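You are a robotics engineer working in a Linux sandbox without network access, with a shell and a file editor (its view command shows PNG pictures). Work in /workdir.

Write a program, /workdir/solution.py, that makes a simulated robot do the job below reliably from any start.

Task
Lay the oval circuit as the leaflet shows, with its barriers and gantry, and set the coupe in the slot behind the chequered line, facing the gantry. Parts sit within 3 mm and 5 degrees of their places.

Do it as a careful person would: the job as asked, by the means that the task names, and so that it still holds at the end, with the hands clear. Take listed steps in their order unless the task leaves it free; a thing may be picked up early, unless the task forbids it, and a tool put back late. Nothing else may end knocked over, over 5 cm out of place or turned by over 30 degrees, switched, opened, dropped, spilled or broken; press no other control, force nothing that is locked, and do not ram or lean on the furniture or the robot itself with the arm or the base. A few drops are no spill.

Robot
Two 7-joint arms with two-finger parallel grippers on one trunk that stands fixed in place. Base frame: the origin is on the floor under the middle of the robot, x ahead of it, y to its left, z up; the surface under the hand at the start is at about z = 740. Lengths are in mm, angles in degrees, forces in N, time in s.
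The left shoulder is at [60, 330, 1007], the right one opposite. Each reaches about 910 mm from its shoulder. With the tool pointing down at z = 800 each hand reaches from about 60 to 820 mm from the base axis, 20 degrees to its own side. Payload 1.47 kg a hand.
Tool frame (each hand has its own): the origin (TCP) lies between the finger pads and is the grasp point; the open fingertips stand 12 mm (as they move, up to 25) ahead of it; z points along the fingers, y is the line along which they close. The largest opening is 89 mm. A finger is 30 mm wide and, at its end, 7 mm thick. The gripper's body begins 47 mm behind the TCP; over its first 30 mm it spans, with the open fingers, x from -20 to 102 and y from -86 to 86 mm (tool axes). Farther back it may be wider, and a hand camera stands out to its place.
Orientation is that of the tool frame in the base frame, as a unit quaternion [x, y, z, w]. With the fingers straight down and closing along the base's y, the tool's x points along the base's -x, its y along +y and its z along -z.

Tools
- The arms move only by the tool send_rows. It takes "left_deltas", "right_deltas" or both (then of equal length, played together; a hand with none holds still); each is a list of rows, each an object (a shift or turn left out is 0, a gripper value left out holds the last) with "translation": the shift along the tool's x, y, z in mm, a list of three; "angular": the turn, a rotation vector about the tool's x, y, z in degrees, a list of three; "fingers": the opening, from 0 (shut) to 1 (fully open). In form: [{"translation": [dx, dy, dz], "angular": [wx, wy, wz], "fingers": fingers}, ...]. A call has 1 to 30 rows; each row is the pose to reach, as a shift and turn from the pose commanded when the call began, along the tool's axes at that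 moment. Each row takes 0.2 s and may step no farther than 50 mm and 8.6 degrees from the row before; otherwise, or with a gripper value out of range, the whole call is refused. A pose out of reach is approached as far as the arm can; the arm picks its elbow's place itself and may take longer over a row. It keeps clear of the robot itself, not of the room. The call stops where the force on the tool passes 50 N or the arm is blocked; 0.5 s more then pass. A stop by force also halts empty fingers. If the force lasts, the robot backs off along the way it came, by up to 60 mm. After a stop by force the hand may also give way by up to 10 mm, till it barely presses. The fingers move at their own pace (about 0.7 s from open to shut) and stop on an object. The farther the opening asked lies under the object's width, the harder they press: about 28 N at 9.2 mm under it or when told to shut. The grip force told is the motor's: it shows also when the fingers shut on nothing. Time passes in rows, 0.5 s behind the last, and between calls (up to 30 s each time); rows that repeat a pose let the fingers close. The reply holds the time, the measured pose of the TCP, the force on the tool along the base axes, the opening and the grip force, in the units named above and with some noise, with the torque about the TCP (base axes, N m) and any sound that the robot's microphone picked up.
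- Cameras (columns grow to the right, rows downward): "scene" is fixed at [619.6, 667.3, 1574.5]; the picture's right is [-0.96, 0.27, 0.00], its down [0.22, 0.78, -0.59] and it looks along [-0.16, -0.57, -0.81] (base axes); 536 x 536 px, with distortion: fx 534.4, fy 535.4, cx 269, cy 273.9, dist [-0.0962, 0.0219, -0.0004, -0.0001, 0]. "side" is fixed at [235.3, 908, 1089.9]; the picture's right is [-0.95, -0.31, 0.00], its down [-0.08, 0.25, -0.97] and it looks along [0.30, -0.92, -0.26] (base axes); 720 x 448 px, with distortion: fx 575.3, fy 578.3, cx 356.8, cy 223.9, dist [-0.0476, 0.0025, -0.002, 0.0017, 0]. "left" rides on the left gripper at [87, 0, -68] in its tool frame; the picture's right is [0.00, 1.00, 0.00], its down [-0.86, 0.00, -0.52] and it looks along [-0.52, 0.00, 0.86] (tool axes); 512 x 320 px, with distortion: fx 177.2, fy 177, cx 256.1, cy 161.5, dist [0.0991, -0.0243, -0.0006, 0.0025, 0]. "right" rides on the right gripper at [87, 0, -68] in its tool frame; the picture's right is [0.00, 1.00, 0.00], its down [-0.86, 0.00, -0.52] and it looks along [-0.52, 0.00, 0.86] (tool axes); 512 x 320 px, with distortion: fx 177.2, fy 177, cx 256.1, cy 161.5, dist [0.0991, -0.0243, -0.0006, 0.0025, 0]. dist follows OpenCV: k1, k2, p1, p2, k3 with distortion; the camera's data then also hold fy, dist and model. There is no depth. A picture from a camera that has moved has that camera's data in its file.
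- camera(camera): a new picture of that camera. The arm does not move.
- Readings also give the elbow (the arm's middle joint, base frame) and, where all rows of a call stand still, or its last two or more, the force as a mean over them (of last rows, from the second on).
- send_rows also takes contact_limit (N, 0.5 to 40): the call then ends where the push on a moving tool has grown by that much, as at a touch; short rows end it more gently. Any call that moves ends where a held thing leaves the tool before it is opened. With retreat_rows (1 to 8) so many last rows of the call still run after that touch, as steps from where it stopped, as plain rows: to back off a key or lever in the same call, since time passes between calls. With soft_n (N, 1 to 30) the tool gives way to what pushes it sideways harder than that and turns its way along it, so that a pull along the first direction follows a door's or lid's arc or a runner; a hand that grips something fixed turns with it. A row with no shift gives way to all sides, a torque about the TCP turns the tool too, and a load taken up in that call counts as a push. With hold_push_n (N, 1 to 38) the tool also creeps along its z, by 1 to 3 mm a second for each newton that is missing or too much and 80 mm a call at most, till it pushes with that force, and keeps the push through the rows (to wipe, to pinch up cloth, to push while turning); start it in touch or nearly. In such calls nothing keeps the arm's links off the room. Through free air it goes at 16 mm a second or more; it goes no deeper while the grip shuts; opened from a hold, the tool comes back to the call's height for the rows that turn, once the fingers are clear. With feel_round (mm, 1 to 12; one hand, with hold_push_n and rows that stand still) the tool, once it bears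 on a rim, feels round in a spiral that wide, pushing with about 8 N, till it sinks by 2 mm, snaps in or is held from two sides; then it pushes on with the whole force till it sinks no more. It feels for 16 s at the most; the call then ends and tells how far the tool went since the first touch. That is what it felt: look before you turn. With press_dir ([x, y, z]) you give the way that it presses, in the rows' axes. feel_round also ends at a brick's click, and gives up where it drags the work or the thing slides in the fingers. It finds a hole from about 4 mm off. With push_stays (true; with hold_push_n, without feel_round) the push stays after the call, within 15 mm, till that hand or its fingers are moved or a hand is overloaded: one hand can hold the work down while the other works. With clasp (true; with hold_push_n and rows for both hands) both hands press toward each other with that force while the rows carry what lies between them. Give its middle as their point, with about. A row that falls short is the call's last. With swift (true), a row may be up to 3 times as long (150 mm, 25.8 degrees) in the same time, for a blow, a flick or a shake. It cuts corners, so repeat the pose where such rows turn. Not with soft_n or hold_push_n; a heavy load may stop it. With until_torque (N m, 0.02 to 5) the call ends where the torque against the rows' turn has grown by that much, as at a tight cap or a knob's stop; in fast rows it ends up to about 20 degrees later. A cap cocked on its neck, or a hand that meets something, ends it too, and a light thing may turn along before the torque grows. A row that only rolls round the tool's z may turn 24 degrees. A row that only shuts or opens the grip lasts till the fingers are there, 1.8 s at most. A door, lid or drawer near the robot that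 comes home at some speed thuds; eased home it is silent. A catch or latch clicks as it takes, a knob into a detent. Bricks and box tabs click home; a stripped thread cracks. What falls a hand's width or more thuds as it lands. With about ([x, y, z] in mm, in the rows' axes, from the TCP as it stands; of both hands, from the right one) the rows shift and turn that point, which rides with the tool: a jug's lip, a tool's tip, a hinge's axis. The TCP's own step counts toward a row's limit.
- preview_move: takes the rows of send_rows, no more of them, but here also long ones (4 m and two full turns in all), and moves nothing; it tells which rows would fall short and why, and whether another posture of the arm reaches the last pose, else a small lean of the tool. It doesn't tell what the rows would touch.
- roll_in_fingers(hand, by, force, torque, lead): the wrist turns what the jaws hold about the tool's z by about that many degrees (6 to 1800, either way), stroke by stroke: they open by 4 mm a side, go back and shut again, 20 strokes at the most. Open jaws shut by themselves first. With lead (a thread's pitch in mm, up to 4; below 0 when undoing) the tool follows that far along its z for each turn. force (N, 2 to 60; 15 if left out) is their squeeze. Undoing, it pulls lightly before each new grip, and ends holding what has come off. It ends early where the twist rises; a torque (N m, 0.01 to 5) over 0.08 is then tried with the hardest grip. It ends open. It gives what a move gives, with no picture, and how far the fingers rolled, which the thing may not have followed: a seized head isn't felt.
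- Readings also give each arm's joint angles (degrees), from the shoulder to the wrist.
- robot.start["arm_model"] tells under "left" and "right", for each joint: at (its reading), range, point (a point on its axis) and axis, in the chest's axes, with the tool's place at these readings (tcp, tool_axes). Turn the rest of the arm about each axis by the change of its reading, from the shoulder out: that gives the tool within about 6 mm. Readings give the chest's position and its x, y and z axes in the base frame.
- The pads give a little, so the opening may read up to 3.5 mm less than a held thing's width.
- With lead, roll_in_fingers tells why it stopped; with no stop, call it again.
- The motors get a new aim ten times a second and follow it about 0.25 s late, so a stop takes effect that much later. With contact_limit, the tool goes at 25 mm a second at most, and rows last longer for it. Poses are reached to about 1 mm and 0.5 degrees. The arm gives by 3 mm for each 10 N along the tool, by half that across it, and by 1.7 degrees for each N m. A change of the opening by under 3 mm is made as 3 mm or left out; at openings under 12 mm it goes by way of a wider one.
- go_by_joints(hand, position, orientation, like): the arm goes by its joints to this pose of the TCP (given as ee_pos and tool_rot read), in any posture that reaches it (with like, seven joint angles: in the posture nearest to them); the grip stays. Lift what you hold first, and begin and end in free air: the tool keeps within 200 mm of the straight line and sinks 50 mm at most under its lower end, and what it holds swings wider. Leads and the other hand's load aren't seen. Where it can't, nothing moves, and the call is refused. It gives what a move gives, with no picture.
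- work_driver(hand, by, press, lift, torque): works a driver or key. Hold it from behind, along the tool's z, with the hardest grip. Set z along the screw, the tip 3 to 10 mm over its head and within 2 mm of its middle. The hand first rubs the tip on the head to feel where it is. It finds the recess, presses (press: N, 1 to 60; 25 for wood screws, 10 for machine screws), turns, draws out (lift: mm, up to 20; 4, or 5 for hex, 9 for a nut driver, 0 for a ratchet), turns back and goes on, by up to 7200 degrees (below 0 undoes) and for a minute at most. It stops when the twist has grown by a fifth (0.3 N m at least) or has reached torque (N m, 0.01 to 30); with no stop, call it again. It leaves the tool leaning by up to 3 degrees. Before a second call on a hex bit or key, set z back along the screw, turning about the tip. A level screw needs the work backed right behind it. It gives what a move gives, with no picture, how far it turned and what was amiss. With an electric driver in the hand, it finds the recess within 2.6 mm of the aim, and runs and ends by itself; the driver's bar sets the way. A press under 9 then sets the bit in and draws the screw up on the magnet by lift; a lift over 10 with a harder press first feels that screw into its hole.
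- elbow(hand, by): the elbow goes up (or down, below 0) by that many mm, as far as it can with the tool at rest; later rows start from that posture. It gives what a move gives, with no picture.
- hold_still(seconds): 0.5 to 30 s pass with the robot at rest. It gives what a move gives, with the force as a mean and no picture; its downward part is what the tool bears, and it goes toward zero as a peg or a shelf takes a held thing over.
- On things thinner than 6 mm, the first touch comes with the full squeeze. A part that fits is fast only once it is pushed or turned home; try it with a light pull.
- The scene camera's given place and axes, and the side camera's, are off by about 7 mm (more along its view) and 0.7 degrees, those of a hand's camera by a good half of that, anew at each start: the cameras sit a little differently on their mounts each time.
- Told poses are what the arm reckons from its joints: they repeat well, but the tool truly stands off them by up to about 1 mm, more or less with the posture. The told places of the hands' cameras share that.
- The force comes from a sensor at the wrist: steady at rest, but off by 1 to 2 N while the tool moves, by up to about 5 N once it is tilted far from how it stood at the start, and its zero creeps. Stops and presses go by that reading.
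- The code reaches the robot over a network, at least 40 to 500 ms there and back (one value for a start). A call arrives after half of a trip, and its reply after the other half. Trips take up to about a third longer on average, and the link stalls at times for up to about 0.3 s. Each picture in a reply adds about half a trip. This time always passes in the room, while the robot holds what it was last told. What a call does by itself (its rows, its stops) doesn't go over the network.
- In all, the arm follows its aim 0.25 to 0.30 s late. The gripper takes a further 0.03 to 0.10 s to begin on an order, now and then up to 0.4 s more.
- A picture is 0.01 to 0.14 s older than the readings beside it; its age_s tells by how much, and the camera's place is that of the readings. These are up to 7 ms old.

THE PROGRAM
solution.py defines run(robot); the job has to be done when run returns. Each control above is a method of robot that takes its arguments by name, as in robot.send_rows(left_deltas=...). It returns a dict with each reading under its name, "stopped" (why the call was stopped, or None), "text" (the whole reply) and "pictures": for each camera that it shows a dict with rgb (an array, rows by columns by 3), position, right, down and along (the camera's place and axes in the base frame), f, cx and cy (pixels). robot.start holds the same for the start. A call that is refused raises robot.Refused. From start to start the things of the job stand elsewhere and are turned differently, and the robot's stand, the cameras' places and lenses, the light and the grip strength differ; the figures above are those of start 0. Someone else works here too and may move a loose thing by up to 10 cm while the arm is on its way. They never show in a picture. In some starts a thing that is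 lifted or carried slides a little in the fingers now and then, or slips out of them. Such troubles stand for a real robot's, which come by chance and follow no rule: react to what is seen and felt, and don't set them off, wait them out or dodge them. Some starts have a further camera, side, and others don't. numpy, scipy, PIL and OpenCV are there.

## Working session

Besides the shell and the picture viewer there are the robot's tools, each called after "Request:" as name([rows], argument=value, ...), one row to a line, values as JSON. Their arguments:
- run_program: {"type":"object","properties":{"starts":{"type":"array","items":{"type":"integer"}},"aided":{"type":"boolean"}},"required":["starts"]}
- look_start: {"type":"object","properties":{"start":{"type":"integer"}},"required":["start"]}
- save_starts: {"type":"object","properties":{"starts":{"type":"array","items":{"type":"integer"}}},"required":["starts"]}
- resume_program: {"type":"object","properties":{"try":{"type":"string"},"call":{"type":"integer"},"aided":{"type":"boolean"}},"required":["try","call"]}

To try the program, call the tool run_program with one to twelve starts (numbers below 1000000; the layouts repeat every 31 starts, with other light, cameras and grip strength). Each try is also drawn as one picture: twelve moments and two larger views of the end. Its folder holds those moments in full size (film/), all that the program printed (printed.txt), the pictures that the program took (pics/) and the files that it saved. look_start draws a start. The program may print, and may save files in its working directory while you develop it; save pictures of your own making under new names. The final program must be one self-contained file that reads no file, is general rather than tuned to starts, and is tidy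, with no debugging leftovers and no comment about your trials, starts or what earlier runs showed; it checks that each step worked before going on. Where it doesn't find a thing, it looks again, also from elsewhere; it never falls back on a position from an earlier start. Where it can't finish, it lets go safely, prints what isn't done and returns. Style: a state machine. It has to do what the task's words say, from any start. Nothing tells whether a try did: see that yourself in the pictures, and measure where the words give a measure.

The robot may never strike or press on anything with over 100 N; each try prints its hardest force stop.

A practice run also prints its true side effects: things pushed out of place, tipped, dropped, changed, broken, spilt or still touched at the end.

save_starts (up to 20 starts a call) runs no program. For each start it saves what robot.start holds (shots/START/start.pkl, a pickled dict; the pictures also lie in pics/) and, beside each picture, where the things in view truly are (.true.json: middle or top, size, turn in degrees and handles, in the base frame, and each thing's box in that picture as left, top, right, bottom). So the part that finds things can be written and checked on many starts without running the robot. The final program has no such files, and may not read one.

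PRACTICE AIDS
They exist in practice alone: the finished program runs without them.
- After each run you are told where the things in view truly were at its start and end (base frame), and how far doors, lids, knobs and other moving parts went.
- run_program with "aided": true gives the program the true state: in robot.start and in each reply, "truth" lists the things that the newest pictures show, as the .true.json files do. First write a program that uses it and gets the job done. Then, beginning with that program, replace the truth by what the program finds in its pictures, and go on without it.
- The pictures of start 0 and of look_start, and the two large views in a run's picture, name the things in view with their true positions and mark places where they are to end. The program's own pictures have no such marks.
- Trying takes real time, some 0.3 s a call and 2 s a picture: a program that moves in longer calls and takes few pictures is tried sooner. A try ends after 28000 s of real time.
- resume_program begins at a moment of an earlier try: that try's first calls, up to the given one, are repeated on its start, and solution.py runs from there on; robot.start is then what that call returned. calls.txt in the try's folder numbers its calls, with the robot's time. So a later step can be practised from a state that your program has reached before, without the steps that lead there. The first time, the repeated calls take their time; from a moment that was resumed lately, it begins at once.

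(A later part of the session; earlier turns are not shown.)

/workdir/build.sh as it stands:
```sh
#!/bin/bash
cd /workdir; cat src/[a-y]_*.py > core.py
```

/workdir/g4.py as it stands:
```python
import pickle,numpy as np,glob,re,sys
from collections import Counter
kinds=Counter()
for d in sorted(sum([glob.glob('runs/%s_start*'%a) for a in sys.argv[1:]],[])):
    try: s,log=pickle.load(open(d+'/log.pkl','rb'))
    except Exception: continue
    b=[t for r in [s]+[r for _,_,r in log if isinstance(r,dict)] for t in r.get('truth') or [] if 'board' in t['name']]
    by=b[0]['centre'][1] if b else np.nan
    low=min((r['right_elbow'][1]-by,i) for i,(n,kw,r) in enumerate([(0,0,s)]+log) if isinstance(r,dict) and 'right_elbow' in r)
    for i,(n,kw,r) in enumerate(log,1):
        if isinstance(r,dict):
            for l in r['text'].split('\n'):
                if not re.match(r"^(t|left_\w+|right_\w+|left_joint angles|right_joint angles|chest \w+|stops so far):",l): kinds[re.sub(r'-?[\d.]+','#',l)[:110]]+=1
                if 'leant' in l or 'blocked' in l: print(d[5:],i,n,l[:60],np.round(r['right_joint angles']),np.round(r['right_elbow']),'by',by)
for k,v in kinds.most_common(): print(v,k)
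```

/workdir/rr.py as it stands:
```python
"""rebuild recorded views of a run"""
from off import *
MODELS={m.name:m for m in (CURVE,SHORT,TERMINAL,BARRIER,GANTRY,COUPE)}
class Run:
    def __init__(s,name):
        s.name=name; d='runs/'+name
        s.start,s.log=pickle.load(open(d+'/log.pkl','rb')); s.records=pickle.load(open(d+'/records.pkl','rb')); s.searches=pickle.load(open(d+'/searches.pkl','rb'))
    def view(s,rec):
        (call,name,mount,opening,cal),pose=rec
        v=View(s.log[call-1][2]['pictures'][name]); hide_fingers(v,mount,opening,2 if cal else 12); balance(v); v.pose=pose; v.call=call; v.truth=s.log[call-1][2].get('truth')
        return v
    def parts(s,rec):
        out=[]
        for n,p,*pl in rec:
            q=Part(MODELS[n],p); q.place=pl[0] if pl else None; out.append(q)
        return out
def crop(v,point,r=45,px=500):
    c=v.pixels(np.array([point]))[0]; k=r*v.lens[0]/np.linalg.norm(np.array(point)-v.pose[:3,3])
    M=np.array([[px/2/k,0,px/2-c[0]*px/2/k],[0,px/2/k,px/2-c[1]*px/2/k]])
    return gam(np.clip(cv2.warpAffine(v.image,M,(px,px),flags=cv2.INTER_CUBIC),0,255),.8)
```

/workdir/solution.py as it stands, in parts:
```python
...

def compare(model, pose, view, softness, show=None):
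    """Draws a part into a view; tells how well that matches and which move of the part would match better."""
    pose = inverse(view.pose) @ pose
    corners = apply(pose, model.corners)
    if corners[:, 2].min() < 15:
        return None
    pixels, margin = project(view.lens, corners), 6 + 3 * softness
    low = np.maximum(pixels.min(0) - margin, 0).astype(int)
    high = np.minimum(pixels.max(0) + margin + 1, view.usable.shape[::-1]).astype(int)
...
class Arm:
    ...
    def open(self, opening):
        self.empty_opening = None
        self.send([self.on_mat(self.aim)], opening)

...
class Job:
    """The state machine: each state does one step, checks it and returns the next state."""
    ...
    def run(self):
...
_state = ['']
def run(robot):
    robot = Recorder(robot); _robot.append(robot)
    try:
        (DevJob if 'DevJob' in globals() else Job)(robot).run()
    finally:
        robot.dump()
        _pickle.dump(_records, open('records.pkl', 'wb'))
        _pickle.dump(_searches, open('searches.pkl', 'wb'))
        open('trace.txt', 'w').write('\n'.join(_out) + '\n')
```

```bash
cd /workdir; (python q4.py '022_start1[56]*' > /tmp/q4a.txt 2>&1 &); timeout 560 python q4.py '022_start1[78]*' > /tmp/q4b.txt 2>&1; cat /tmp/q4a.txt /tmp/q4b.txt | tr -s ' ' | cut -c1-150
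```

```text
terminal track 6 [0.71 0.71 0.71 0.75 0.75 0.75] 0.73
curve 28 [0.61 0.62 0.63 0.68 0.68 0.69] 0.725
short straight 12 [0.65 0.66 0.67 0.71 0.72 0.73] 0.74
coupe 6 [0.62 0.66 0.67 0.68 0.69 0.7 ] 0.675
gantry 6 [0.7 0.82 0.83 0.84 0.84 0.84] 0.835
barrier 26 [0.8 0.85 0.86 0.87 0.87 0.87] 0.9
runs/022_start182 18 barrier NEW [133. 336. 0. -91. -0. 0.] col 0.87 4s
runs/022_start182 18 barrier GONE [-175. 68. 14. 90. -4. -80.]
runs/022_start182 283 barrier GONE [-194. 108. -6. -90. -3. 89.]
runs/022_start182 307 barrier NEW [133. 335. -0. -90. 0. -0.] col 0.86 2s
runs/022_start182 307 barrier GONE [-182. -11. 16. 94. 7. -61.]
runs/022_start182 334 barrier NEW [133. 335. 0. -91. -0. 0.] col 0.86 1s
runs/022_start182 383 barrier NEW [133. 335. -0. -90. -0. -0.] col 0.88 1s
runs/022_start182 435 barrier NEW [133. 335. -0. -90. 0. -0.] col 0.84 1s
runs/022_start182 435 barrier GONE [-175. 71. 14. 89. -4. -81.]
runs/022_start182 441 barrier GONE [-194. 111. -7. -91. -0. 85.]
runs/022_start182 447 barrier GONE [-178. 78. 23. 90. -8. -88.]
runs/022_start182 475 barrier NEW [133. 336. 0. -91. -0. 0.] col 0.87 1s
runs/022_start182 524 barrier NEW [133. 335. 0. -91. -0. 0.] col 0.88 1s
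runs/022_start182 524 barrier GONE [-175. 125. 13. 89. -7. -78.]
runs/022_start182 530 barrier GONE [-178. 120. 24. 90. -8. -84.]
runs/022_start182 536 barrier GONE [-195. 57. 9. 90. 1. -91.]
runs/022_start183 18 barrier NEW [ 157. -329. -1. -41. 3. -14.] col 0.89 2s
runs/022_start183 18 barrier GONE [-176. 253. 10. 93. -1. -66.]
terminal track 6 [0.73 0.73 0.74 0.75 0.76 0.76] 0.745
curve 24 [0.65 0.65 0.66 0.68 0.69 0.69] 0.73
short straight 12 [0.67 0.68 0.7 0.7 0.71 0.73] 0.735
coupe 8 [0.47 0.61 0.65 0.65 0.69 0.7 ] 0.6699999999999999
gantry 6 [0.81 0.81 0.81 0.83 0.83 0.84] 0.8200000000000001
barrier 30 [0.8 0.84 0.86 0.86 0.86 0.87] 0.88
```

Request:
run_program(starts=[180,182,183,165,156,157,159,161,163,164,166,168], aided=true)

```text
start 180: the program ran to its end; ended at 554 s after 359 calls; force stops 0; side effects: none; picture: runs/023_start180/film.png
truly, at the start (base frame, mm): curved track piece middle [395.0, -149.0, 755.0], turned -76.0 degrees; crash barrier middle [631.0, -215.0, 754.0], turned -90.0 degrees; curved track piece middle [338.0, 322.0, 755.0], turned -100.0 degrees; crash barrier middle [630.0, 165.0, 754.0], turned -90.0 degrees; curved track piece middle [471.0, -341.0, 755.0], turned -90.0 degrees; crash barrier middle [640.0, -407.0, 754.0], turned 18.0 degrees; curved track piece middle [471.0, 289.0, 755.0], turned -90.0 degrees; crash barrier middle [609.0, 334.0, 754.0], turned 104.0 degrees; short track piece middle [397.0, 25.0, 751.0], turned 52.0 degrees; short track piece middle [571.0, -155.0, 751.0], turned -91.0 degrees; start gantry middle [551.0, 326.0, 774.0], turned -10.0 degrees; racing coupe middle [565.0, -391.0, 759.0], turned -90.0 degrees; circuit work board middle [490.0, -25.0,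 745.0], turned -90.0 degrees; terminal track middle [582.0, -25.0, 758.0], turned -90.0 degrees; circuit leaflet middle [795.0, -30.0, 873.0], turned -83.0 degrees
truly, at the end (base frame, mm): curved track piece middle [534.0, -142.0, 755.0], turned 45.0 degrees; crash barrier middle [405.0, -165.0, 764.0], turned -45.0 degrees; curved track piece middle [426.0, 93.0, 755.0], turned -135.0 degrees; crash barrier middle [405.0, 115.0, 764.0], turned -134.0 degrees; curved track piece middle [427.0, -144.0, 755.0], turned -45.0 degrees; crash barrier middle [555.0, -164.0, 764.0], turned 45.0 degrees; curved track piece middle [533.0, 94.0, 755.0], turned 135.0 degrees; crash barrier middle [555.0, 115.0, 764.0], turned 135.0 degrees; short track piece middle [395.0, 7.0, 751.0], turned -90.0 degrees; short track piece middle [395.0, -58.0, 751.0], turned -90.0 degrees; start gantry middle [565.0, -70.0, 784.0], turned -90.0 degrees; racing coupe middle [566.0, -13.0, 764.0], turned -90.0 degrees; circuit work board middle [490.0, -25.0, 745.0], turned -90.0 degrees
The circuit is laid and the coupe is in its slot.

start 182: the program ran to its end; ended at 550 s after 343 calls; force stops 0; side effects: none; picture: runs/023_start182/film.png
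truly, at the start (base frame, mm): curved track piece middle [442.0, -109.0, 755.0], turned -116.0 degrees; crash barrier middle [731.0, -215.0, 754.0], turned -90.0 degrees; curved track piece middle [475.0, 289.0, 755.0], turned -90.0 degrees; crash barrier middle [730.0, 165.0, 754.0], turned -90.0 degrees; curved track piece middle [491.0, -348.0, 755.0], turned 49.0 degrees; crash barrier middle [731.0, -360.0, 754.0], turned -90.0 degrees; curved track piece middle [571.0, 289.0, 755.0], turned -90.0 degrees; crash barrier middle [730.0, 310.0, 754.0], turned -90.0 degrees; short track piece middle [540.0, 127.0, 751.0], turned 116.0 degrees; short track piece middle [653.0, -225.0, 751.0], turned 91.0 degrees; start gantry middle [694.0, 332.0, 774.0], turned -171.0 degrees; racing coupe middle [658.0, -375.0, 759.0], turned -175.0 degrees; circuit work board middle [590.0, -25.0, 745.0], turned -90.0 degrees; terminal track middle [682.0, -25.0, 758.0], turned -90.0 degrees; circuit leaflet middle [900.0, -77.0, 873.0], turned -84.0 degrees
truly, at the end (base frame, mm): curved track piece middle [635.0, -142.0, 755.0], turned 45.0 degrees; crash barrier middle [656.0, -164.0, 764.0], turned 45.0 degrees; curved track piece middle [526.0, 93.0, 755.0], turned -135.0 degrees; crash barrier middle [656.0, 115.0, 764.0], turned 135.0 degrees; curved track piece middle [528.0, -144.0, 755.0], turned -45.0 degrees; crash barrier middle [506.0, -165.0, 764.0], turned -45.0 degrees; curved track piece middle [633.0, 94.0, 755.0], turned 135.0 degrees; crash barrier middle [505.0, 115.0, 764.0], turned -136.0 degrees; short track piece middle [495.0, 8.0, 751.0], turned 90.0 degrees; short track piece middle [495.0, -57.0, 751.0], turned -90.0 degrees; start gantry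 middle [665.0, -71.0, 784.0], turned 90.0 degrees; racing coupe middle [665.0, -12.0, 764.0], turned -90.0 degrees
The circuit is laid and the coupe is in its slot.

start 183: the program ran to its end; ended at 637 s after 354 calls; force stops 0; side effects: none; picture: runs/023_start183/film.png
truly, at the start (base frame, mm): curved track piece middle [477.0, -389.0, 755.0], turned 76.0 degrees; crash barrier middle [731.0, -165.0, 754.0], turned -90.0 degrees; curved track piece middle [475.0, 339.0, 755.0], turned -90.0 degrees; crash barrier middle [730.0, 215.0, 754.0], turned -90.0 degrees; curved track piece middle [508.0, -28.0, 755.0], turned -27.0 degrees; crash barrier middle [751.0, -299.0, 753.0], turned -39.0 degrees; curved track piece middle [618.0, 173.0, 755.0], turned -9.0 degrees; crash barrier middle [730.0, 360.0, 754.0], turned -90.0 degrees; short track piece middle [449.0, 122.0, 751.0], turned -77.0 degrees; short track piece middle [623.0, -218.0, 751.0], turned 68.0 degrees; start gantry middle [665.0, 390.0, 774.0], turned 0.0 degrees; racing coupe middle [665.0, -341.0, 759.0], turned -90.0 degrees; circuit work board middle [590.0, 25.0, 745.0], turned -90.0 degrees; terminal track middle [682.0, 25.0, 758.0], turned -90.0 degrees
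truly, at the end (base frame, mm): curved track piece middle [528.0, -93.0, 755.0], turned -45.0 degrees; crash barrier middle [656.0, -114.0, 764.0], turned 45.0 degrees; curved track piece middle [526.0, 143.0, 755.0], turned -135.0 degrees; crash barrier middle [655.0, 164.0, 764.0], turned 135.0 degrees; curved track piece middle [634.0, -92.0, 755.0], turned 45.0 degrees; crash barrier middle [505.0, 165.0, 764.0], turned -135.0 degrees; curved track piece middle [633.0, 144.0, 755.0], turned 135.0 degrees; crash barrier middle [506.0, -115.0, 764.0], turned -45.0 degrees; short track piece middle [495.0, 57.0, 751.0], turned -90.0 degrees; short track piece middle [495.0, -8.0, 751.0], turned 90.0 degrees; start gantry middle [665.0, -21.0, 784.0], turned -90.0 degrees; racing coupe middle [666.0, 38.0, 764.0], turned -90.0 degrees
The circuit is laid and the coupe is in its slot.

start 165: the program ran to its end; ended at 559 s after 350 calls; force stops 0; side effects: none; picture: runs/023_start165/film.png
truly, at the start (base frame, mm): curved track piece middle [558.0, 29.0, 755.0], turned 171.0 degrees; crash barrier middle [781.0, -65.0, 754.0], turned -90.0 degrees; curved track piece middle [573.0, 302.0, 755.0], turned -175.0 degrees; crash barrier middle [781.0, 315.0, 754.0], turned -90.0 degrees; curved track piece middle [675.0, -136.0, 755.0], turned 3.0 degrees; crash barrier middle [770.0, -242.0, 754.0], turned 100.0 degrees; curved track piece middle [502.0, 497.0, 755.0], turned -59.0 degrees; crash barrier middle [781.0, 460.0, 754.0], turned -90.0 degrees; short track piece middle [637.0, 171.0, 751.0], turned 103.0 degrees; short track piece middle [539.0, -296.0, 751.0], turned 93.0 degrees; start gantry middle [715.0, 490.0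, 774.0], turned 0.0 degrees; racing coupe middle [697.0, -289.0, 757.0], turned -106.0 degrees; circuit work board middle [640.0, 125.0, 745.0], turned -90.0 degrees
truly, at the end (base frame, mm): curved track piece middle [683.0, 7.0, 755.0], turned 45.0 degrees; crash barrier middle [556.0, -16.0, 764.0], turned -44.0 degrees; curved track piece middle [683.0, 244.0, 755.0], turned 135.0 degrees; crash barrier middle [706.0, 264.0, 764.0], turned 135.0 degrees; curved track piece middle [577.0, 6.0, 755.0], turned -44.0 degrees; crash barrier middle [705.0, -14.0, 764.0], turned 46.0 degrees; curved track piece middle [577.0, 243.0, 755.0], turned -135.0 degrees; crash barrier middle [555.0, 265.0, 764.0], turned -135.0 degrees; short track piece middle [545.0, 157.0, 751.0], turned 90.0 degrees; short track piece middle [545.0, 92.0, 751.0], turned 90.0 degrees; start gantry middle [715.0, 79.0, 784.0], turned -90.0 degrees; racing coupe middle [714.0, 138.0, 764.0], turned -89.0 degrees
The circuit is laid and the coupe is in its slot.

start 156: the program ran to its end; ended at 625 s after 329 calls; force stops 0; side effects: none; picture: runs/023_start156/film.png
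truly, at the start (base frame, mm): curved track piece middle [475.0, -341.0, 755.0], turned -90.0 degrees; crash barrier middle [731.0, -215.0, 754.0], turned -90.0 degrees; curved track piece middle [499.0, 121.0, 755.0], turned 167.0 degrees; crash barrier middle [730.0, 165.0, 754.0], turned -90.0 degrees; curved track piece middle [571.0, -341.0, 755.0], turned -90.0 degrees; crash barrier middle [731.0, -360.0, 754.0], turned -90.0 degrees; curved track piece middle [529.0, 267.0, 755.0], turned 19.0 degrees; crash barrier middle [739.0, 305.0, 754.0], turned 100.0 degrees; short track piece middle [665.0, 230.0, 751.0], turned -90.0 degrees; short track piece middle [553.0, -96.0, 751.0], turned 168.0 degrees; start gantry middle [665.0, 340.0, 774.0], turned 0.0 degrees; racing coupe middle [652.0, -349.0, 758.0], turned -116.0 degrees; circuit work board middle [590.0, -25.0, 745.0], turned -90.0 degrees; terminal track middle [682.0, -25.0, 758.0], turned -90.0 degrees
truly, at the end (base frame, mm): curved track piece middle [527.0, 93.0, 755.0], turned -135.0 degrees; crash barrier middle [655.0, -164.0, 764.0], turned 45.0 degrees; curved track piece middle [634.0, -142.0, 755.0], turned 45.0 degrees; crash barrier middle [506.0, 115.0, 764.0], turned -135.0 degrees; curved track piece middle [528.0, -143.0, 755.0], turned -45.0 degrees; crash barrier middle [506.0, -164.0, 764.0], turned -45.0 degrees; curved track piece middle [634.0, 94.0, 755.0], turned 135.0 degrees; crash barrier middle [656.0, 114.0, 764.0], turned 135.0 degrees; short track piece middle [495.0, -57.0, 751.0], turned -90.0 degrees; short track piece middle [496.0, 8.0, 751.0], turned -90.0 degrees; start gantry middle [665.0, -70.0, 784.0], turned -90.0 degrees; racing coupe middle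 [665.0, -12.0, 764.0], turned -89.0 degrees
The circuit is laid and the coupe is in its slot.

start 157: the program ran to its end; ended at 514 s after 332 calls; force stops 0; side effects: none; picture: runs/023_start157/film.png
truly, at the start (base frame, mm): curved track piece middle [453.0, -147.0, 755.0], turned 135.0 degrees; crash barrier middle [670.0, -67.0, 754.0], turned 89.0 degrees; curved track piece middle [387.0, 400.0, 755.0], turned 87.0 degrees; crash barrier middle [680.0, 265.0, 754.0], turned -90.0 degrees; curved track piece middle [441.0, 47.0, 755.0], turned -77.0 degrees; crash barrier middle [670.0, -322.0, 754.0], turned 91.0 degrees; curved track piece middle [532.0, 261.0, 755.0], turned 87.0 degrees; crash barrier middle [682.0, 481.0, 754.0], turned 127.0 degrees; short track piece middle [538.0, 422.0, 751.0], turned -19.0 degrees; short track piece middle [596.0, -93.0, 751.0], turned 174.0 degrees; start gantry middle [615.0, 440.0, 774.0], turned 0.0 degrees; racing coupe middle [602.0, -340.0, 757.0], turned 50.0 degrees; circuit work board middle [540.0, 75.0, 745.0], turned -90.0 degrees; terminal track middle [632.0, 75.0, 758.0], turned -90.0 degrees; circuit leaflet middle [814.0, 11.0, 873.0], turned -90.0 degrees
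truly, at the end (base frame, mm): curved track piece middle [584.0, -42.0, 755.0], turned 45.0 degrees; crash barrier middle [456.0, -65.0, 764.0], turned -45.0 degrees; curved track piece middle [477.0, 193.0, 755.0], turned -135.0 degrees; crash barrier middle [606.0, 215.0, 764.0], turned 135.0 degrees; curved track piece middle [477.0, -43.0, 755.0], turned -45.0 degrees; crash barrier middle [605.0, -65.0, 764.0], turned 45.0 degrees; curved track piece middle [583.0, 194.0, 755.0], turned 135.0 degrees; crash barrier middle [456.0, 215.0, 764.0], turned -135.0 degrees; short track piece middle [445.0, 107.0, 751.0], turned -90.0 degrees; short track piece middle [445.0, 42.0, 751.0], turned -90.0 degrees; start gantry middle [616.0, 29.0, 784.0], turned -90.0 degrees; racing coupe middle [615.0, 86.0, 764.0], turned -90.0 degrees
The circuit is laid and the coupe is in its slot.

start 159: the program ran to its end; ended at 562 s after 361 calls; force stops 0; side effects: none; picture: runs/023_start159/film.png
truly, at the start (base frame, mm): curved track piece middle [475.0, -291.0, 755.0], turned -90.0 degrees; crash barrier middle [731.0, -165.0, 754.0], turned -90.0 degrees; curved track piece middle [475.0, 339.0, 755.0], turned -90.0 degrees; crash barrier middle [726.0, 180.0, 754.0], turned -94.0 degrees; curved track piece middle [564.0, -219.0, 755.0], turned 92.0 degrees; crash barrier middle [731.0, -310.0, 754.0], turned -90.0 degrees; curved track piece middle [571.0, 339.0, 755.0], turned -90.0 degrees; crash barrier middle [730.0, 360.0, 754.0], turned -90.0 degrees; short track piece middle [505.0, 177.0, 751.0], turned 140.0 degrees; short track piece middle [482.0, -13.0, 751.0], turned 52.0 degrees; start gantry middle [671.0, 408.0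, 774.0], turned 103.0 degrees; racing coupe middle [665.0, -341.0, 759.0], turned -90.0 degrees; circuit work board middle [590.0, 25.0, 745.0], turned -90.0 degrees; terminal track middle [682.0, 25.0, 758.0], turned -90.0 degrees
truly, at the end (base frame, mm): curved track piece middle [528.0, -93.0, 755.0], turned -45.0 degrees; crash barrier middle [506.0, -114.0, 764.0], turned -45.0 degrees; curved track piece middle [527.0, 143.0, 755.0], turned -135.0 degrees; crash barrier middle [656.0, 165.0, 764.0], turned 135.0 degrees; curved track piece middle [634.0, -92.0, 755.0], turned 45.0 degrees; crash barrier middle [656.0, -114.0, 764.0], turned 45.0 degrees; curved track piece middle [633.0, 144.0, 755.0], turned 135.0 degrees; crash barrier middle [506.0, 166.0, 764.0], turned -135.0 degrees; short track piece middle [495.0, 58.0, 751.0], turned -90.0 degrees; short track piece middle [495.0, -7.0, 751.0], turned 90.0 degrees; start gantry middle [665.0, -21.0, 784.0], turned 90.0 degrees; racing coupe middle [665.0, 39.0, 764.0], turned -89.0 degrees
The circuit is laid and the coupe is in its slot.

start 161: the program ran to its end; ended at 534 s after 341 calls; force stops 0; side effects: none; picture: runs/023_start161/film.png
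truly, at the start (base frame, mm): curved track piece middle [429.0, -206.0, 755.0], turned 176.0 degrees; crash barrier middle [631.0, -215.0, 754.0], turned -90.0 degrees; curved track piece middle [373.0, 266.0, 755.0], turned 85.0 degrees; crash barrier middle [630.0, 165.0, 754.0], turned -90.0 degrees; curved track piece middle [435.0, -384.0, 755.0], turned -2.0 degrees; crash barrier middle [628.0, -389.0, 754.0], turned 68.0 degrees; curved track piece middle [543.0, 186.0, 755.0], turned -79.0 degrees; crash barrier middle [630.0, 310.0, 754.0], turned -90.0 degrees; short track piece middle [371.0, 126.0, 751.0], turned -8.0 degrees; short track piece middle [400.0, -67.0, 751.0], turned 99.0 degrees; start gantry middle [565.0, 340.0, 774.0], turned 0.0 degrees; racing coupe middle [565.0, -391.0, 759.0], turned -90.0 degrees; circuit work board middle [490.0, -25.0, 745.0], turned -90.0 degrees; terminal track middle [582.0, -25.0, 758.0], turned -90.0 degrees; circuit leaflet middle [790.0, -43.0, 873.0], turned -88.0 degrees
truly, at the end (base frame, mm): curved track piece middle [534.0, -142.0, 755.0], turned 45.0 degrees; crash barrier middle [406.0, -165.0, 764.0], turned -45.0 degrees; curved track piece middle [427.0, 93.0, 755.0], turned -135.0 degrees; crash barrier middle [556.0, 115.0, 764.0], turned 135.0 degrees; curved track piece middle [428.0, -144.0, 755.0], turned -45.0 degrees; crash barrier middle [556.0, -164.0, 764.0], turned 45.0 degrees; curved track piece middle [533.0, 94.0, 755.0], turned 135.0 degrees; crash barrier middle [405.0, 115.0, 764.0], turned -135.0 degrees; short track piece middle [395.0, -57.0, 751.0], turned -90.0 degrees; short track piece middle [395.0, 8.0, 751.0], turned 90.0 degrees; start gantry middle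 [564.0, -71.0, 784.0], turned 90.0 degrees; racing coupe middle [565.0, -13.0, 764.0], turned -90.0 degrees; circuit work board middle [490.0, -25.0, 745.0], turned -90.0 degrees
The circuit is laid and the coupe is in its slot.

start 163: the program ran to its end; ended at 603 s after 377 calls; force stops 0; side effects: none; picture: runs/023_start163/film.png
truly, at the start (base frame, mm): curved track piece middle [475.0, -241.0, 755.0], turned -90.0 degrees; crash barrier middle [731.0, -115.0, 754.0], turned -90.0 degrees; curved track piece middle [445.0, 314.0, 755.0], turned 102.0 degrees; crash barrier middle [731.0, 265.0, 754.0], turned -90.0 degrees; curved track piece middle [571.0, -241.0, 755.0], turned -90.0 degrees; crash barrier middle [751.0, -302.0, 753.0], turned -37.0 degrees; curved track piece middle [571.0, 389.0, 755.0], turned -90.0 degrees; crash barrier middle [731.0, 410.0, 754.0], turned -90.0 degrees; short track piece middle [529.0, 143.0, 751.0], turned 176.0 degrees; short track piece middle [484.0, -44.0, 751.0], turned 50.0 degrees; start gantry middle [665.0, 440.0, 774.0], turned 0.0 degrees; racing coupe middle [665.0, -291.0, 759.0], turned -90.0 degrees; circuit work board middle [590.0, 75.0, 745.0], turned -90.0 degrees; terminal track middle [682.0, 75.0, 758.0], turned -90.0 degrees
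truly, at the end (base frame, mm): curved track piece middle [528.0, -44.0, 755.0], turned -45.0 degrees; crash barrier middle [656.0, -64.0, 764.0], turned 45.0 degrees; curved track piece middle [633.0, 193.0, 755.0], turned 135.0 degrees; crash barrier middle [656.0, 214.0, 764.0], turned 135.0 degrees; curved track piece middle [634.0, -42.0, 755.0], turned 45.0 degrees; crash barrier middle [506.0, 214.0, 764.0], turned -135.0 degrees; curved track piece middle [527.0, 192.0, 755.0], turned -135.0 degrees; crash barrier middle [506.0, -66.0, 764.0], turned -45.0 degrees; short track piece middle [495.0, 107.0, 751.0], turned -90.0 degrees; short track piece middle [495.0, 42.0, 751.0], turned 90.0 degrees; start gantry middle [665.0, 29.0, 784.0], turned -90.0 degrees; racing coupe middle [665.0, 87.0, 764.0], turned -90.0 degrees
A curve slipped out of the fingers.
The circuit is laid and the coupe is in its slot.

start 164: the program ran to its end; ended at 560 s after 364 calls; force stops 0; side effects: none; picture: runs/023_start164/film.png
truly, at the start (base frame, mm): curved track piece middle [444.0, -122.0, 755.0], turned -66.0 degrees; crash barrier middle [708.0, -79.0, 754.0], turned 134.0 degrees; curved track piece middle [450.0, 445.0, 755.0], turned 93.0 degrees; crash barrier middle [731.0, 265.0, 754.0], turned -90.0 degrees; curved track piece middle [571.0, -241.0, 755.0], turned -90.0 degrees; crash barrier middle [731.0, -260.0, 754.0], turned -90.0 degrees; curved track piece middle [582.0, 484.0, 755.0], turned 97.0 degrees; crash barrier middle [731.0, 410.0, 754.0], turned -90.0 degrees; short track piece middle [521.0, 27.0, 751.0], turned 117.0 degrees; short track piece middle [665.0, -180.0, 751.0], turned -90.0 degrees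; start gantry middle [679.0, 375.0, 774.0], turned 79.0 degrees; racing coupe middle [665.0, -291.0, 759.0], turned -90.0 degrees; circuit work board middle [590.0, 75.0, 745.0], turned -90.0 degrees; terminal track middle [682.0, 75.0, 758.0], turned -90.0 degrees
truly, at the end (base frame, mm): curved track piece middle [634.0, -43.0, 755.0], turned 45.0 degrees; crash barrier middle [656.0, -65.0, 764.0], turned 45.0 degrees; curved track piece middle [527.0, 193.0, 755.0], turned -135.0 degrees; crash barrier middle [655.0, 215.0, 764.0], turned 135.0 degrees; curved track piece middle [528.0, -44.0, 755.0], turned -45.0 degrees; crash barrier middle [506.0, -65.0, 764.0], turned -45.0 degrees; curved track piece middle [633.0, 194.0, 755.0], turned 135.0 degrees; crash barrier middle [505.0, 215.0, 764.0], turned -135.0 degrees; short track piece middle [496.0, 42.0, 751.0], turned -90.0 degrees; short track piece middle [496.0, 108.0, 751.0], turned -90.0 degrees; start gantry middle [665.0, 29.0, 784.0], turned 90.0 degrees; racing coupe middle [665.0, 87.0, 764.0], turned -90.0 degrees
A barrier slipped out of the fingers.
The circuit is laid and the coupe is in its slot.

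start 166: the program ran to its end; ended at 528 s after 331 calls; force stops 0; side effects: none; picture: runs/023_start166/film.png
truly, at the start (base frame, mm): curved track piece middle [375.0, -187.0, 755.0], turned -91.0 degrees; crash barrier middle [631.0, -165.0, 754.0], turned -90.0 degrees; curved track piece middle [475.0, 116.0, 755.0], turned -81.0 degrees; crash barrier middle [612.0, 233.0, 754.0], turned -123.0 degrees; curved track piece middle [471.0, -291.0, 755.0], turned -90.0 degrees; crash barrier middle [614.0, -332.0, 754.0], turned 90.0 degrees; curved track piece middle [471.0, 339.0, 755.0], turned -90.0 degrees; crash barrier middle [631.0, 360.0, 754.0], turned -90.0 degrees; short track piece middle [341.0, 382.0, 751.0], turned 93.0 degrees; short track piece middle [516.0, -135.0, 751.0], turned -72.0 degrees; start gantry middle [551.0, 355.0, 774.0], turned 99.0 degrees; racing coupe middle [565.0, -341.0, 759.0], turned -90.0 degrees; circuit work board middle [490.0, 25.0, 745.0], turned -90.0 degrees; terminal track middle [582.0, 25.0, 758.0], turned -90.0 degrees; circuit leaflet middle [792.0, 69.0, 873.0], turned -85.0 degrees
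truly, at the end (base frame, mm): curved track piece middle [534.0, -93.0, 755.0], turned 45.0 degrees; crash barrier middle [405.0, -114.0, 764.0], turned -45.0 degrees; curved track piece middle [533.0, 144.0, 755.0], turned 135.0 degrees; crash barrier middle [556.0, 165.0, 764.0], turned 135.0 degrees; curved track piece middle [428.0, -94.0, 755.0], turned -45.0 degrees; crash barrier middle [555.0, -115.0, 764.0], turned 45.0 degrees; curved track piece middle [427.0, 142.0, 755.0], turned -135.0 degrees; crash barrier middle [406.0, 165.0, 764.0], turned -135.0 degrees; short track piece middle [395.0, 57.0, 751.0], turned 90.0 degrees; short track piece middle [396.0, -8.0, 751.0], turned -90.0 degrees; start gantry middle [565.0, -21.0, 784.0], turned 90.0 degrees; racing coupe middle [565.0, 38.0, 764.0], turned -90.0 degrees
The circuit is laid and the coupe is in its slot.

start 168: the program ran to its end; ended at 579 s after 360 calls; force stops 0; side effects: none; picture: runs/023_start168/film.png
truly, at the start (base frame, mm): curved track piece middle [436.0, -219.0, 755.0], turned -104.0 degrees; crash barrier middle [708.0, -82.0, 754.0], turned 79.0 degrees; curved track piece middle [453.0, 462.0, 755.0], turned -100.0 degrees; crash barrier middle [731.0, 265.0, 754.0], turned -90.0 degrees; curved track piece middle [579.0, -270.0, 755.0], turned -75.0 degrees; crash barrier middle [731.0, -260.0, 754.0], turned -90.0 degrees; curved track piece middle [587.0, 408.0, 755.0], turned 86.0 degrees; crash barrier middle [731.0, 410.0, 754.0], turned -90.0 degrees; short track piece middle [525.0, 236.0, 751.0], turned -85.0 degrees; short track piece middle [518.0, 56.0, 751.0], turned 126.0 degrees; start gantry middle [680.0, 379.0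, 774.0], turned -31.0 degrees; racing coupe middle [665.0, -291.0, 759.0], turned -90.0 degrees; circuit work board middle [590.0, 75.0, 745.0], turned -90.0 degrees; terminal track middle [682.0, 75.0, 758.0], turned -90.0 degrees
truly, at the end (base frame, mm): curved track piece middle [527.0, -43.0, 755.0], turned -45.0 degrees; crash barrier middle [655.0, -65.0, 764.0], turned 45.0 degrees; curved track piece middle [527.0, 193.0, 755.0], turned -135.0 degrees; crash barrier middle [656.0, 215.0, 764.0], turned 135.0 degrees; curved track piece middle [634.0, -43.0, 755.0], turned 45.0 degrees; crash barrier middle [505.0, -65.0, 764.0], turned -45.0 degrees; curved track piece middle [633.0, 194.0, 755.0], turned 135.0 degrees; crash barrier middle [505.0, 216.0, 764.0], turned -135.0 degrees; short track piece middle [495.0, 43.0, 751.0], turned 90.0 degrees; short track piece middle [496.0, 108.0, 751.0], turned 90.0 degrees; start gantry middle [665.0, 29.0, 784.0], turned -90.0 degrees; racing coupe middle [665.0, 87.0, 764.0], turned -89.0 degrees
A curve slipped out of the fingers.
The circuit is laid and the coupe is in its slot.
```

```bash
cd /workdir; python sm.py 023; python g4.py 023 | tail -20; grep -h 'peck' runs/023_*/trace.txt | wc -l
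```

```text
156 calls 329 appr 13 pecks 14 slip 0 lose 0 setb 0 retry 0 divert 0 amiss 0 | OK  crashba d2.0 a0 t0; crashba d1.5 a0 t0
157 calls 332 appr 13 pecks 13 slip 0 lose 0 setb 0 retry 0 divert 0 amiss 0 | OK  racingco d1.8 a0 t0; crashba d1.5 a0 t0
159 calls 361 appr 14 pecks 16 slip 0 lose 0 setb 0 retry 0 divert 0 amiss 0 | OK  crashba d2.0 a0 t0; crashba d1.5 a0 t0
161 calls 341 appr 14 pecks 13 slip 0 lose 0 setb 0 retry 0 divert 0 amiss 0 | OK  crashba d1.5 a0 t0; crashba d1.5 a0 t0
163 calls 377 appr 16 pecks 13 slip 1 lose 1 setb 0 retry 0 divert 0 amiss 0 | OK  crashba d2.0 a0 t0; crashba d1.5 a0 t0
164 calls 364 appr 15 pecks 14 slip 1 lose 1 setb 0 retry 0 divert 0 amiss 0 | OK  crashba d1.5 a0 t0; curvedtr d1.4 a0 t0
165 calls 350 appr 14 pecks 15 slip 0 lose 1 setb 0 retry 0 divert 0 amiss 0 | OK  crashba d1.5 a0 t0; crashba d1.5 a1 t0
166 calls 331 appr 13 pecks 14 slip 0 lose 0 setb 0 retry 0 divert 0 amiss 0 | OK  crashba d1.5 a0 t0; crashba d1.5 a0 t0
168 calls 360 appr 15 pecks 13 slip 1 lose 1 setb 0 retry 0 divert 0 amiss 0 | OK  shorttr d1.1 a0 t0; curvedtr d1.0 a0 t0
180 calls 359 appr 15 pecks 15 slip 0 lose 1 setb 0 retry 0 divert 0 amiss 0 | OK  crashba d1.5 a0 t0; curvedtr d1.4 a0 t0
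182 calls 343 appr 14 pecks 13 slip 0 lose 0 setb 0 retry 0 divert 0 amiss 0 | OK  curvedtr d2.2 a0 t0; crashba d1.5 a0 t0
183 calls 354 appr 14 pecks 15 slip 0 lose 0 setb 0 retry 0 divert 0 amiss 0 | OK  crashba d1.5 a0 t0; crashba d1.5 a0 t0
1304 taken
1220 left joints allow a turn about the tool's z of: [#, #]
1176 right joints allow a turn about the tool's z of: [#, #]
337 left_mean force: [#, #, #]
337 right_mean force: [#, #, #]
80 stopped in row # (right hand): the force on the tool changed by as much as was asked; the commanded pose now l
78 stopped in row # (left hand): the force on the tool changed by as much as was asked; the commanded pose now li
2 stopped in row # (right hand): the held thing left the tool; the commanded pose is now the measured one
1 stopped in row # (left hand): the held thing left the tool; the commanded pose is now the measured one
168
```

View /workdir/runs/023_start180/film.png

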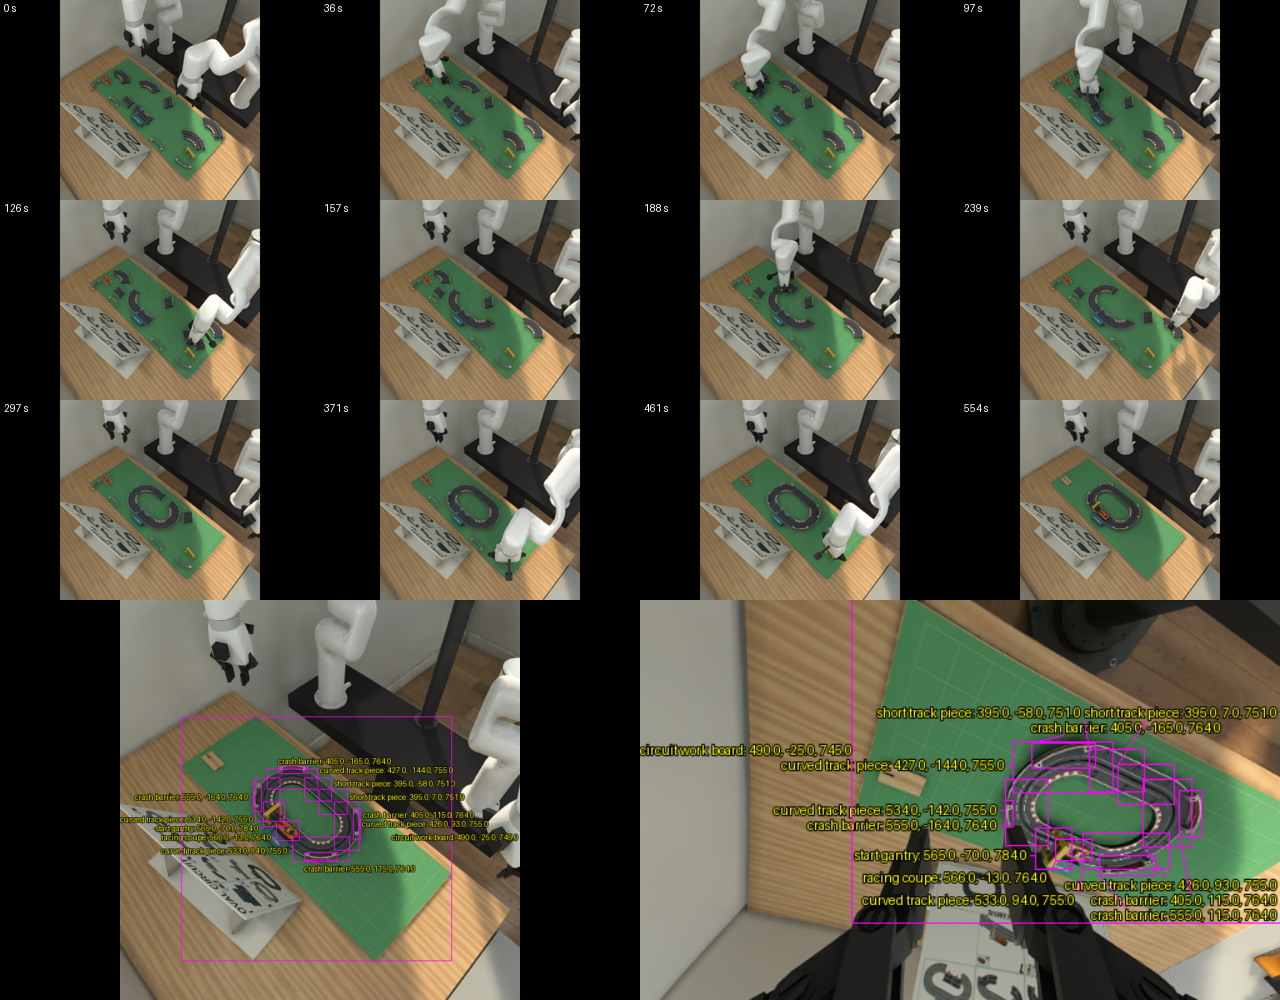

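```bash
cd /workdir; cat > fin.py <<'EOF'
import glob,re,ast,sys
parts=[open(f).read().strip('\n') for f in sorted(glob.glob('src/[a-y]_*.py'))]
s='\n\n\n'.join(parts)+'\n'
s=''.join(l for l in s.splitlines(True) if not l.rstrip().endswith('# dev'))
s=s.replace(', show=None','')
head=open('head.txt').read()
s=head+s+'\n\ndef run(robot):\n    Job(robot).run()\n'
ast.parse(s); open(sys.argv[1] if len(sys.argv)>1 else 'solution.py','w').write(s)
EOF
cat > head.txt <<'EOF'
"""Lays the slot-car oval with its barriers and gantry, and sets the coupe in its slot.

The hands' cameras are located by the grid on the work mat, and each part is measured by drawing its model into their
pictures. The class Job at the end is the state machine. For one place after another it chooses a part, a hand and a
grip, measures and grips the part, carries it, feels it into its joints, lets go and checks it. A part that slips, has
been moved or does not go in is looked for, stood up or set aside if need be, and taken again.
"""
EOF
python fin.py final.py; wc final.py; python -m pyflakes final.py 2>&1 | head; python -m pycodestyle --version 2>&1 | head -1; awk 'length>120' final.py | wc -l; awk 'length>130' final.py | wc -l;  awk 'length>125 {print FILENAME":"FNR": "length}' src/*.py | wc -l; grep -n 'note(\|trace(\|DEBUG\|six(' final.py
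python - <<'EOF'
import ast,re,collections
s=open('/workdir/final.py').read(); t=ast.parse(s)
names=collections.Counter(re.findall(r'[A-Za-z_][A-Za-z_0-9]*',re.sub(r'""".*?"""','',s,flags=re.S)))
print([n for n,c in names.items() if c==1 and any(isinstance(x,(ast.FunctionDef,ast.ClassDef)) and x.name==n or isinstance(x,ast.Name) and x.id==n and isinstance(x.ctx,ast.Store) or isinstance(x,ast.Attribute) and x.attr==n and isinstance(x.ctx,ast.Store) or isinstance(x,ast.arg) and x.arg==n or isinstance(x,ast.alias) and x.name==n for x in ast.walk(t))])
for f in ast.walk(t):
    if isinstance(f,ast.FunctionDef):
        st={x.id for x in ast.walk(f) if isinstance(x,ast.Name) and isinstance(x.ctx,ast.Store)}|{a.arg for a in f.args.args}
        ld={x.id for x in ast.walk(f) if isinstance(x,ast.Name) and isinstance(x.ctx,ast.Load)}
        if st-ld-{'_'}: print(f.name,st-ld-{'_'})
EOF
```

```text
 1988 12318 99155 final.py
python3.13: No module named pyflakes
python3.13: No module named pycodestyle
51
11
25
633:    return np.sqrt(np.trace(lever @ np.linalg.solve(certainty, lever.T)))
932:        self.note(robot.start)
942:    def note(self, reply):
979:        self.note(self.robot.send_rows(**{self.name + "_deltas": rows}, **options))
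1038:            self.note(self.robot.go_by_joints(hand=self.name, position=target[:3, 3].tolist(), like=joints.tolist(),
['numpy', 'force']
paint_short {'x'}
```

```bash
cd /workdir; awk 'length>120 && !/# dev$/ {print FILENAME":"FNR": "$0}' src/*.py | sed 's/src\///'
```

```text
b_models.py:104:     paint[top & (((abs(x + 20) < 13.2) & (abs(y + 17.7) < 2.9)) | ((abs(x - 0.8) < 4.8) & (abs(y + 18) < 1.9)))] = LETTERING
b_models.py:162:     wall = (arc(BARRIER_RADIUS + 1.2, -24, 24, 17, BARRIER_RADIUS) + arc(BARRIER_RADIUS - 1.2, 24, -24, 17, BARRIER_RADIUS))
b_models.py:164:     return [prism(wall, 0, 16)] + [box((side * x - 4.5, side * x + 4.5), (y - 4.6, y + 4.6), (0, 14)) for side in (1, -1)]
b_models.py:169:     solids += [hull([(x, y, z) for y, z in disc(lamp, 47.9, 2.6) for x in (-6.4, 6.4)]) for lamp in (-13.5, -4.5, 4.5, 13.5)]
b_models.py:185:                    for y in np.arange(*np.sort(top[:, 1])[[0, -1]], 2 * spacing) if cv2.pointPolygonTest(outline, (x, y), False) > 0]
b_models.py:209: CURVE_ENDS = tuple(frame(0, CURVE_RADIUS, yaw=45 * side) @ frame(0, -CURVE_RADIUS, yaw=90 - 90 * side) for side in (1, -1))
b_models.py:214: TERMINAL = Model("terminal track", track_solids(straight_ends(2 * SHORT_LENGTH)) + [box((-49.3, 29.3), (HALF_WIDTH, 61.3), (0, 23.7))]
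b_models.py:215:                  + [peg(GANTRY_PEGS[0], side * GANTRY_PEGS[1]) for side in (1, -1)], paint_terminal, straight_ends(2 * SHORT_LENGTH))
e_finding.py:65:              "pale": ramp(green - red, 0.10, 0.05) * np.max([neutral, ramp(light, 110, 85), ramp(yellowness, 0.3, 0.15)], 0),
e_finding.py:93:     scores = np.array([cv2.filter2D(plan, -1, stencil(model, pose, heights[0]), borderType=cv2.BORDER_CONSTANT) for pose in poses])
e_finding.py:99:         found += [(turns[k], frame(SEARCH_X[i], SEARCH_Y[j]) @ poses[k]) for k in (first, second) if turns[k] > 0.7 * turns[first]]
e_finding.py:134:     return best([view.without(other for other in others if other not in below) for view in best(views, count + 1)], count)
e_finding.py:150:         flat = best_fit(flat, *(fit(model, flat.pose @ inverse(rest) @ shift @ rest, views, FLAT, axes=rest) for shift in shifts))
e_finding.py:154:     starts = [part.pose] if askew else [flat.pose, first.pose] if gap_between(first.pose, flat.pose)[0] > 3 else [flat.pose]
e_finding.py:155:     free = best_fit(*(fit(model, pose, views, FREE, (1, 0) if flat.match > 0.8 else (2, 1, 0), rest) for pose in starts))
e_finding.py:167:     return rests and inside < (0.5 if supports(part, others) else 0.3) and shown > 0.45 and coloured > LOOKS[part.model].share * shown
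f_arm.py:18:     link = [(x, y, z) for x in (-18, 18) for y, z in ((inner + 2, tip - 40), (inner + 17, tip - 38), (inner + 42, tip - 62),
f_arm.py:56:             error = np.r_[(pose[:3, 3] - tool[:3, 3]) / 300, Rotation.from_matrix(pose[:3, :3] @ tool[:3, :3].T).as_rotvec()]
f_arm.py:170:         """Goes to a pose, and steps sideways till a point of the tool is as near to its place as the arm's steps allow."""
f_arm.py:218:         """Takes a picture and, if the grid shows in it, calibrates with it and the earlier views; returns it in a list."""
f_arm.py:251:         misses = [step_between(mat @ view.pose, view.told @ fixes[view.arm]) / np.repeat([0.7, 0.2], 3) for view in views]
g_planning.py:29:     return [grip._replace(entry=site @ frame(roll=roll) @ inverse(site) @ grip.tool, effort=grip.effort + 3 + (roll / 12) ** 2)
g_planning.py:41:     GANTRY: grips_at(frame(z=48.3), 56.5, (0, 10, 20, 35), 0, 14) + grips_at(frame(z=48.3, yaw=90), 12.8, (0, 10, 20), 4, 8),
g_planning.py:66:     HOLLOW_UP: [grip for side in (1, -1) for point, yaw, width in (((30 * side, 2, 8), 0, 16), ((37.1 * side, 11, 7), 90, 9.5))
g_planning.py:68:     ARCHED: [grip for point in ((0, 5, 8), (22, 8, 8), (-22, 8, 8)) for grip in lying_grips(ARCHED, point, 0, 16, (0, 15))],
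g_planning.py:69:     FACE_DOWN: [grip for point, yaw, width in (((3, 0, 48), 0, 56.5), ((3, 0, 48.3), 90, 15.2), ((3, 23.5, 25), 0, 7), ((3, -23.5, 25), 0, 7))
g_planning.py:83:             + [Place(name + " barrier", BARRIER, centre @ frame(0, -BARRIER_RADIUS, TRACK_HEIGHT)) for name, centre in bends]
g_planning.py:114:     grids = [np.stack(np.meshgrid(*np.linspace(low, high, 4).T), -1).reshape(-1, 3) for low, high in hand_boxes(width, opening)]
g_planning.py:160:         return tuple(np.clip((points[:, :2] - self.CORNER) // self.CELL, 0, np.array(self.relief.shape) - 1).astype(int).T)
g_planning.py:208:         """Whether an arm can follow a path from these joint angles, clear of the leaflet and of the wall on its right."""
g_planning.py:227:             for path in sorted(paths, key=lambda path: sum(pose[2, 3] - min(start[2, 3], end[2, 3]) for pose in path))[:2]:
g_planning.py:247:             reaches = [(reach_cost(arm, start) + reach_cost(arm, pose @ grip.tool), arm, pose) for arm in self.arms for pose in poses]
g_planning.py:254:                          + abs(wrap(yaw_of(end) - yaw_of(start))) / 200 + np.linalg.norm(end[:2, 3] - start[:2, 3]) / 400)
g_planning.py:288:             if (abs(points) < MAT_HALF - 8).all() and not beside_stand.any() and taken.query(points, distance_upper_bound=28)[0].min() > 27:
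g_planning.py:311:         """The cost of and a plan for setting a part down in a free spot; given a place, one from which it can go on there.
g_planning.py:324:             return self.to_free_spot(part, GRIPS[part.model], around, reserved, *(place.pose, to_place) if place else [part.pose])
g_planning.py:326:         return (cost, plan) if plan else self.to_free_spot(part, SHIFTING[part.rest], around, reserved, part.pose, to_its_feet)
g_planning.py:329:         """The next carry toward filling a place: straight there, by way of a free spot, or of a part that is in the way."""
h_job.py:94:         return [(arm, frame(x, arm.side * y, TRANSIT_HEIGHT, arm.side * yaw) @ DOWN) for arm in arms for x, y, yaw in spots]
h_job.py:102:             poses = [frame(x, y, TRANSIT_HEIGHT, np.degrees(np.arctan2(out[1], out[0])) - arm.side * turn) @ DOWN for turn in (25, 100)]
h_job.py:113:         counts = {model: count - sum(part.model is model for part in self.parts) for model, count in self.wanted.items()}
h_job.py:136:         for part in [part for part in self.parts if not part.place and np.linalg.norm(part.middle - view.pose[:3, 3]) < 280]:
h_job.py:191:             return np.hypot(*miss[:2]) < shift and abs(miss[2]) < 2.2 and np.hypot(*miss[3:5]) < tilt and abs(miss[5]) < 3.5
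h_job.py:219:         blind = plan.place and plan.part.model.ends and all(apply(tool, host.middle)[0] < 0 for host in self.hosts(plan.place))
h_job.py:221:                                          and (failed.part is plan.part or plan.part.toppled) for failed in self.setbacks)
h_job.py:250:         """Tries spots round a pose of the held part, from clear above it, till its point sinks to that depth under it."""
h_job.py:254:             arm.settle(frame(*offset, clear) @ pose @ inverse(self.hold), apply(self.hold, point), pace=4, contact_limit=8)
h_job.py:266:         """Corrects the coupe's hold by the height at which its guide pin touches the track; tells whether it did touch."""
h_job.py:318:                 self.parts += search(part.model, 1, views, self.parts, self.search_area(part.middle, 150), hints, self.disproved)
h_job.py:402:             result = fit(part.model, arm.pose @ self.hold, views, JUST_GRIPPED if grip.entry is grip.tool else JUST_TIPPED, (1, 0))
h_job.py:414:         path = self.planner.around(part).route(arm, arm.joints, arm.pose, end, load_points(part.model, self.hold, grip.width))
```

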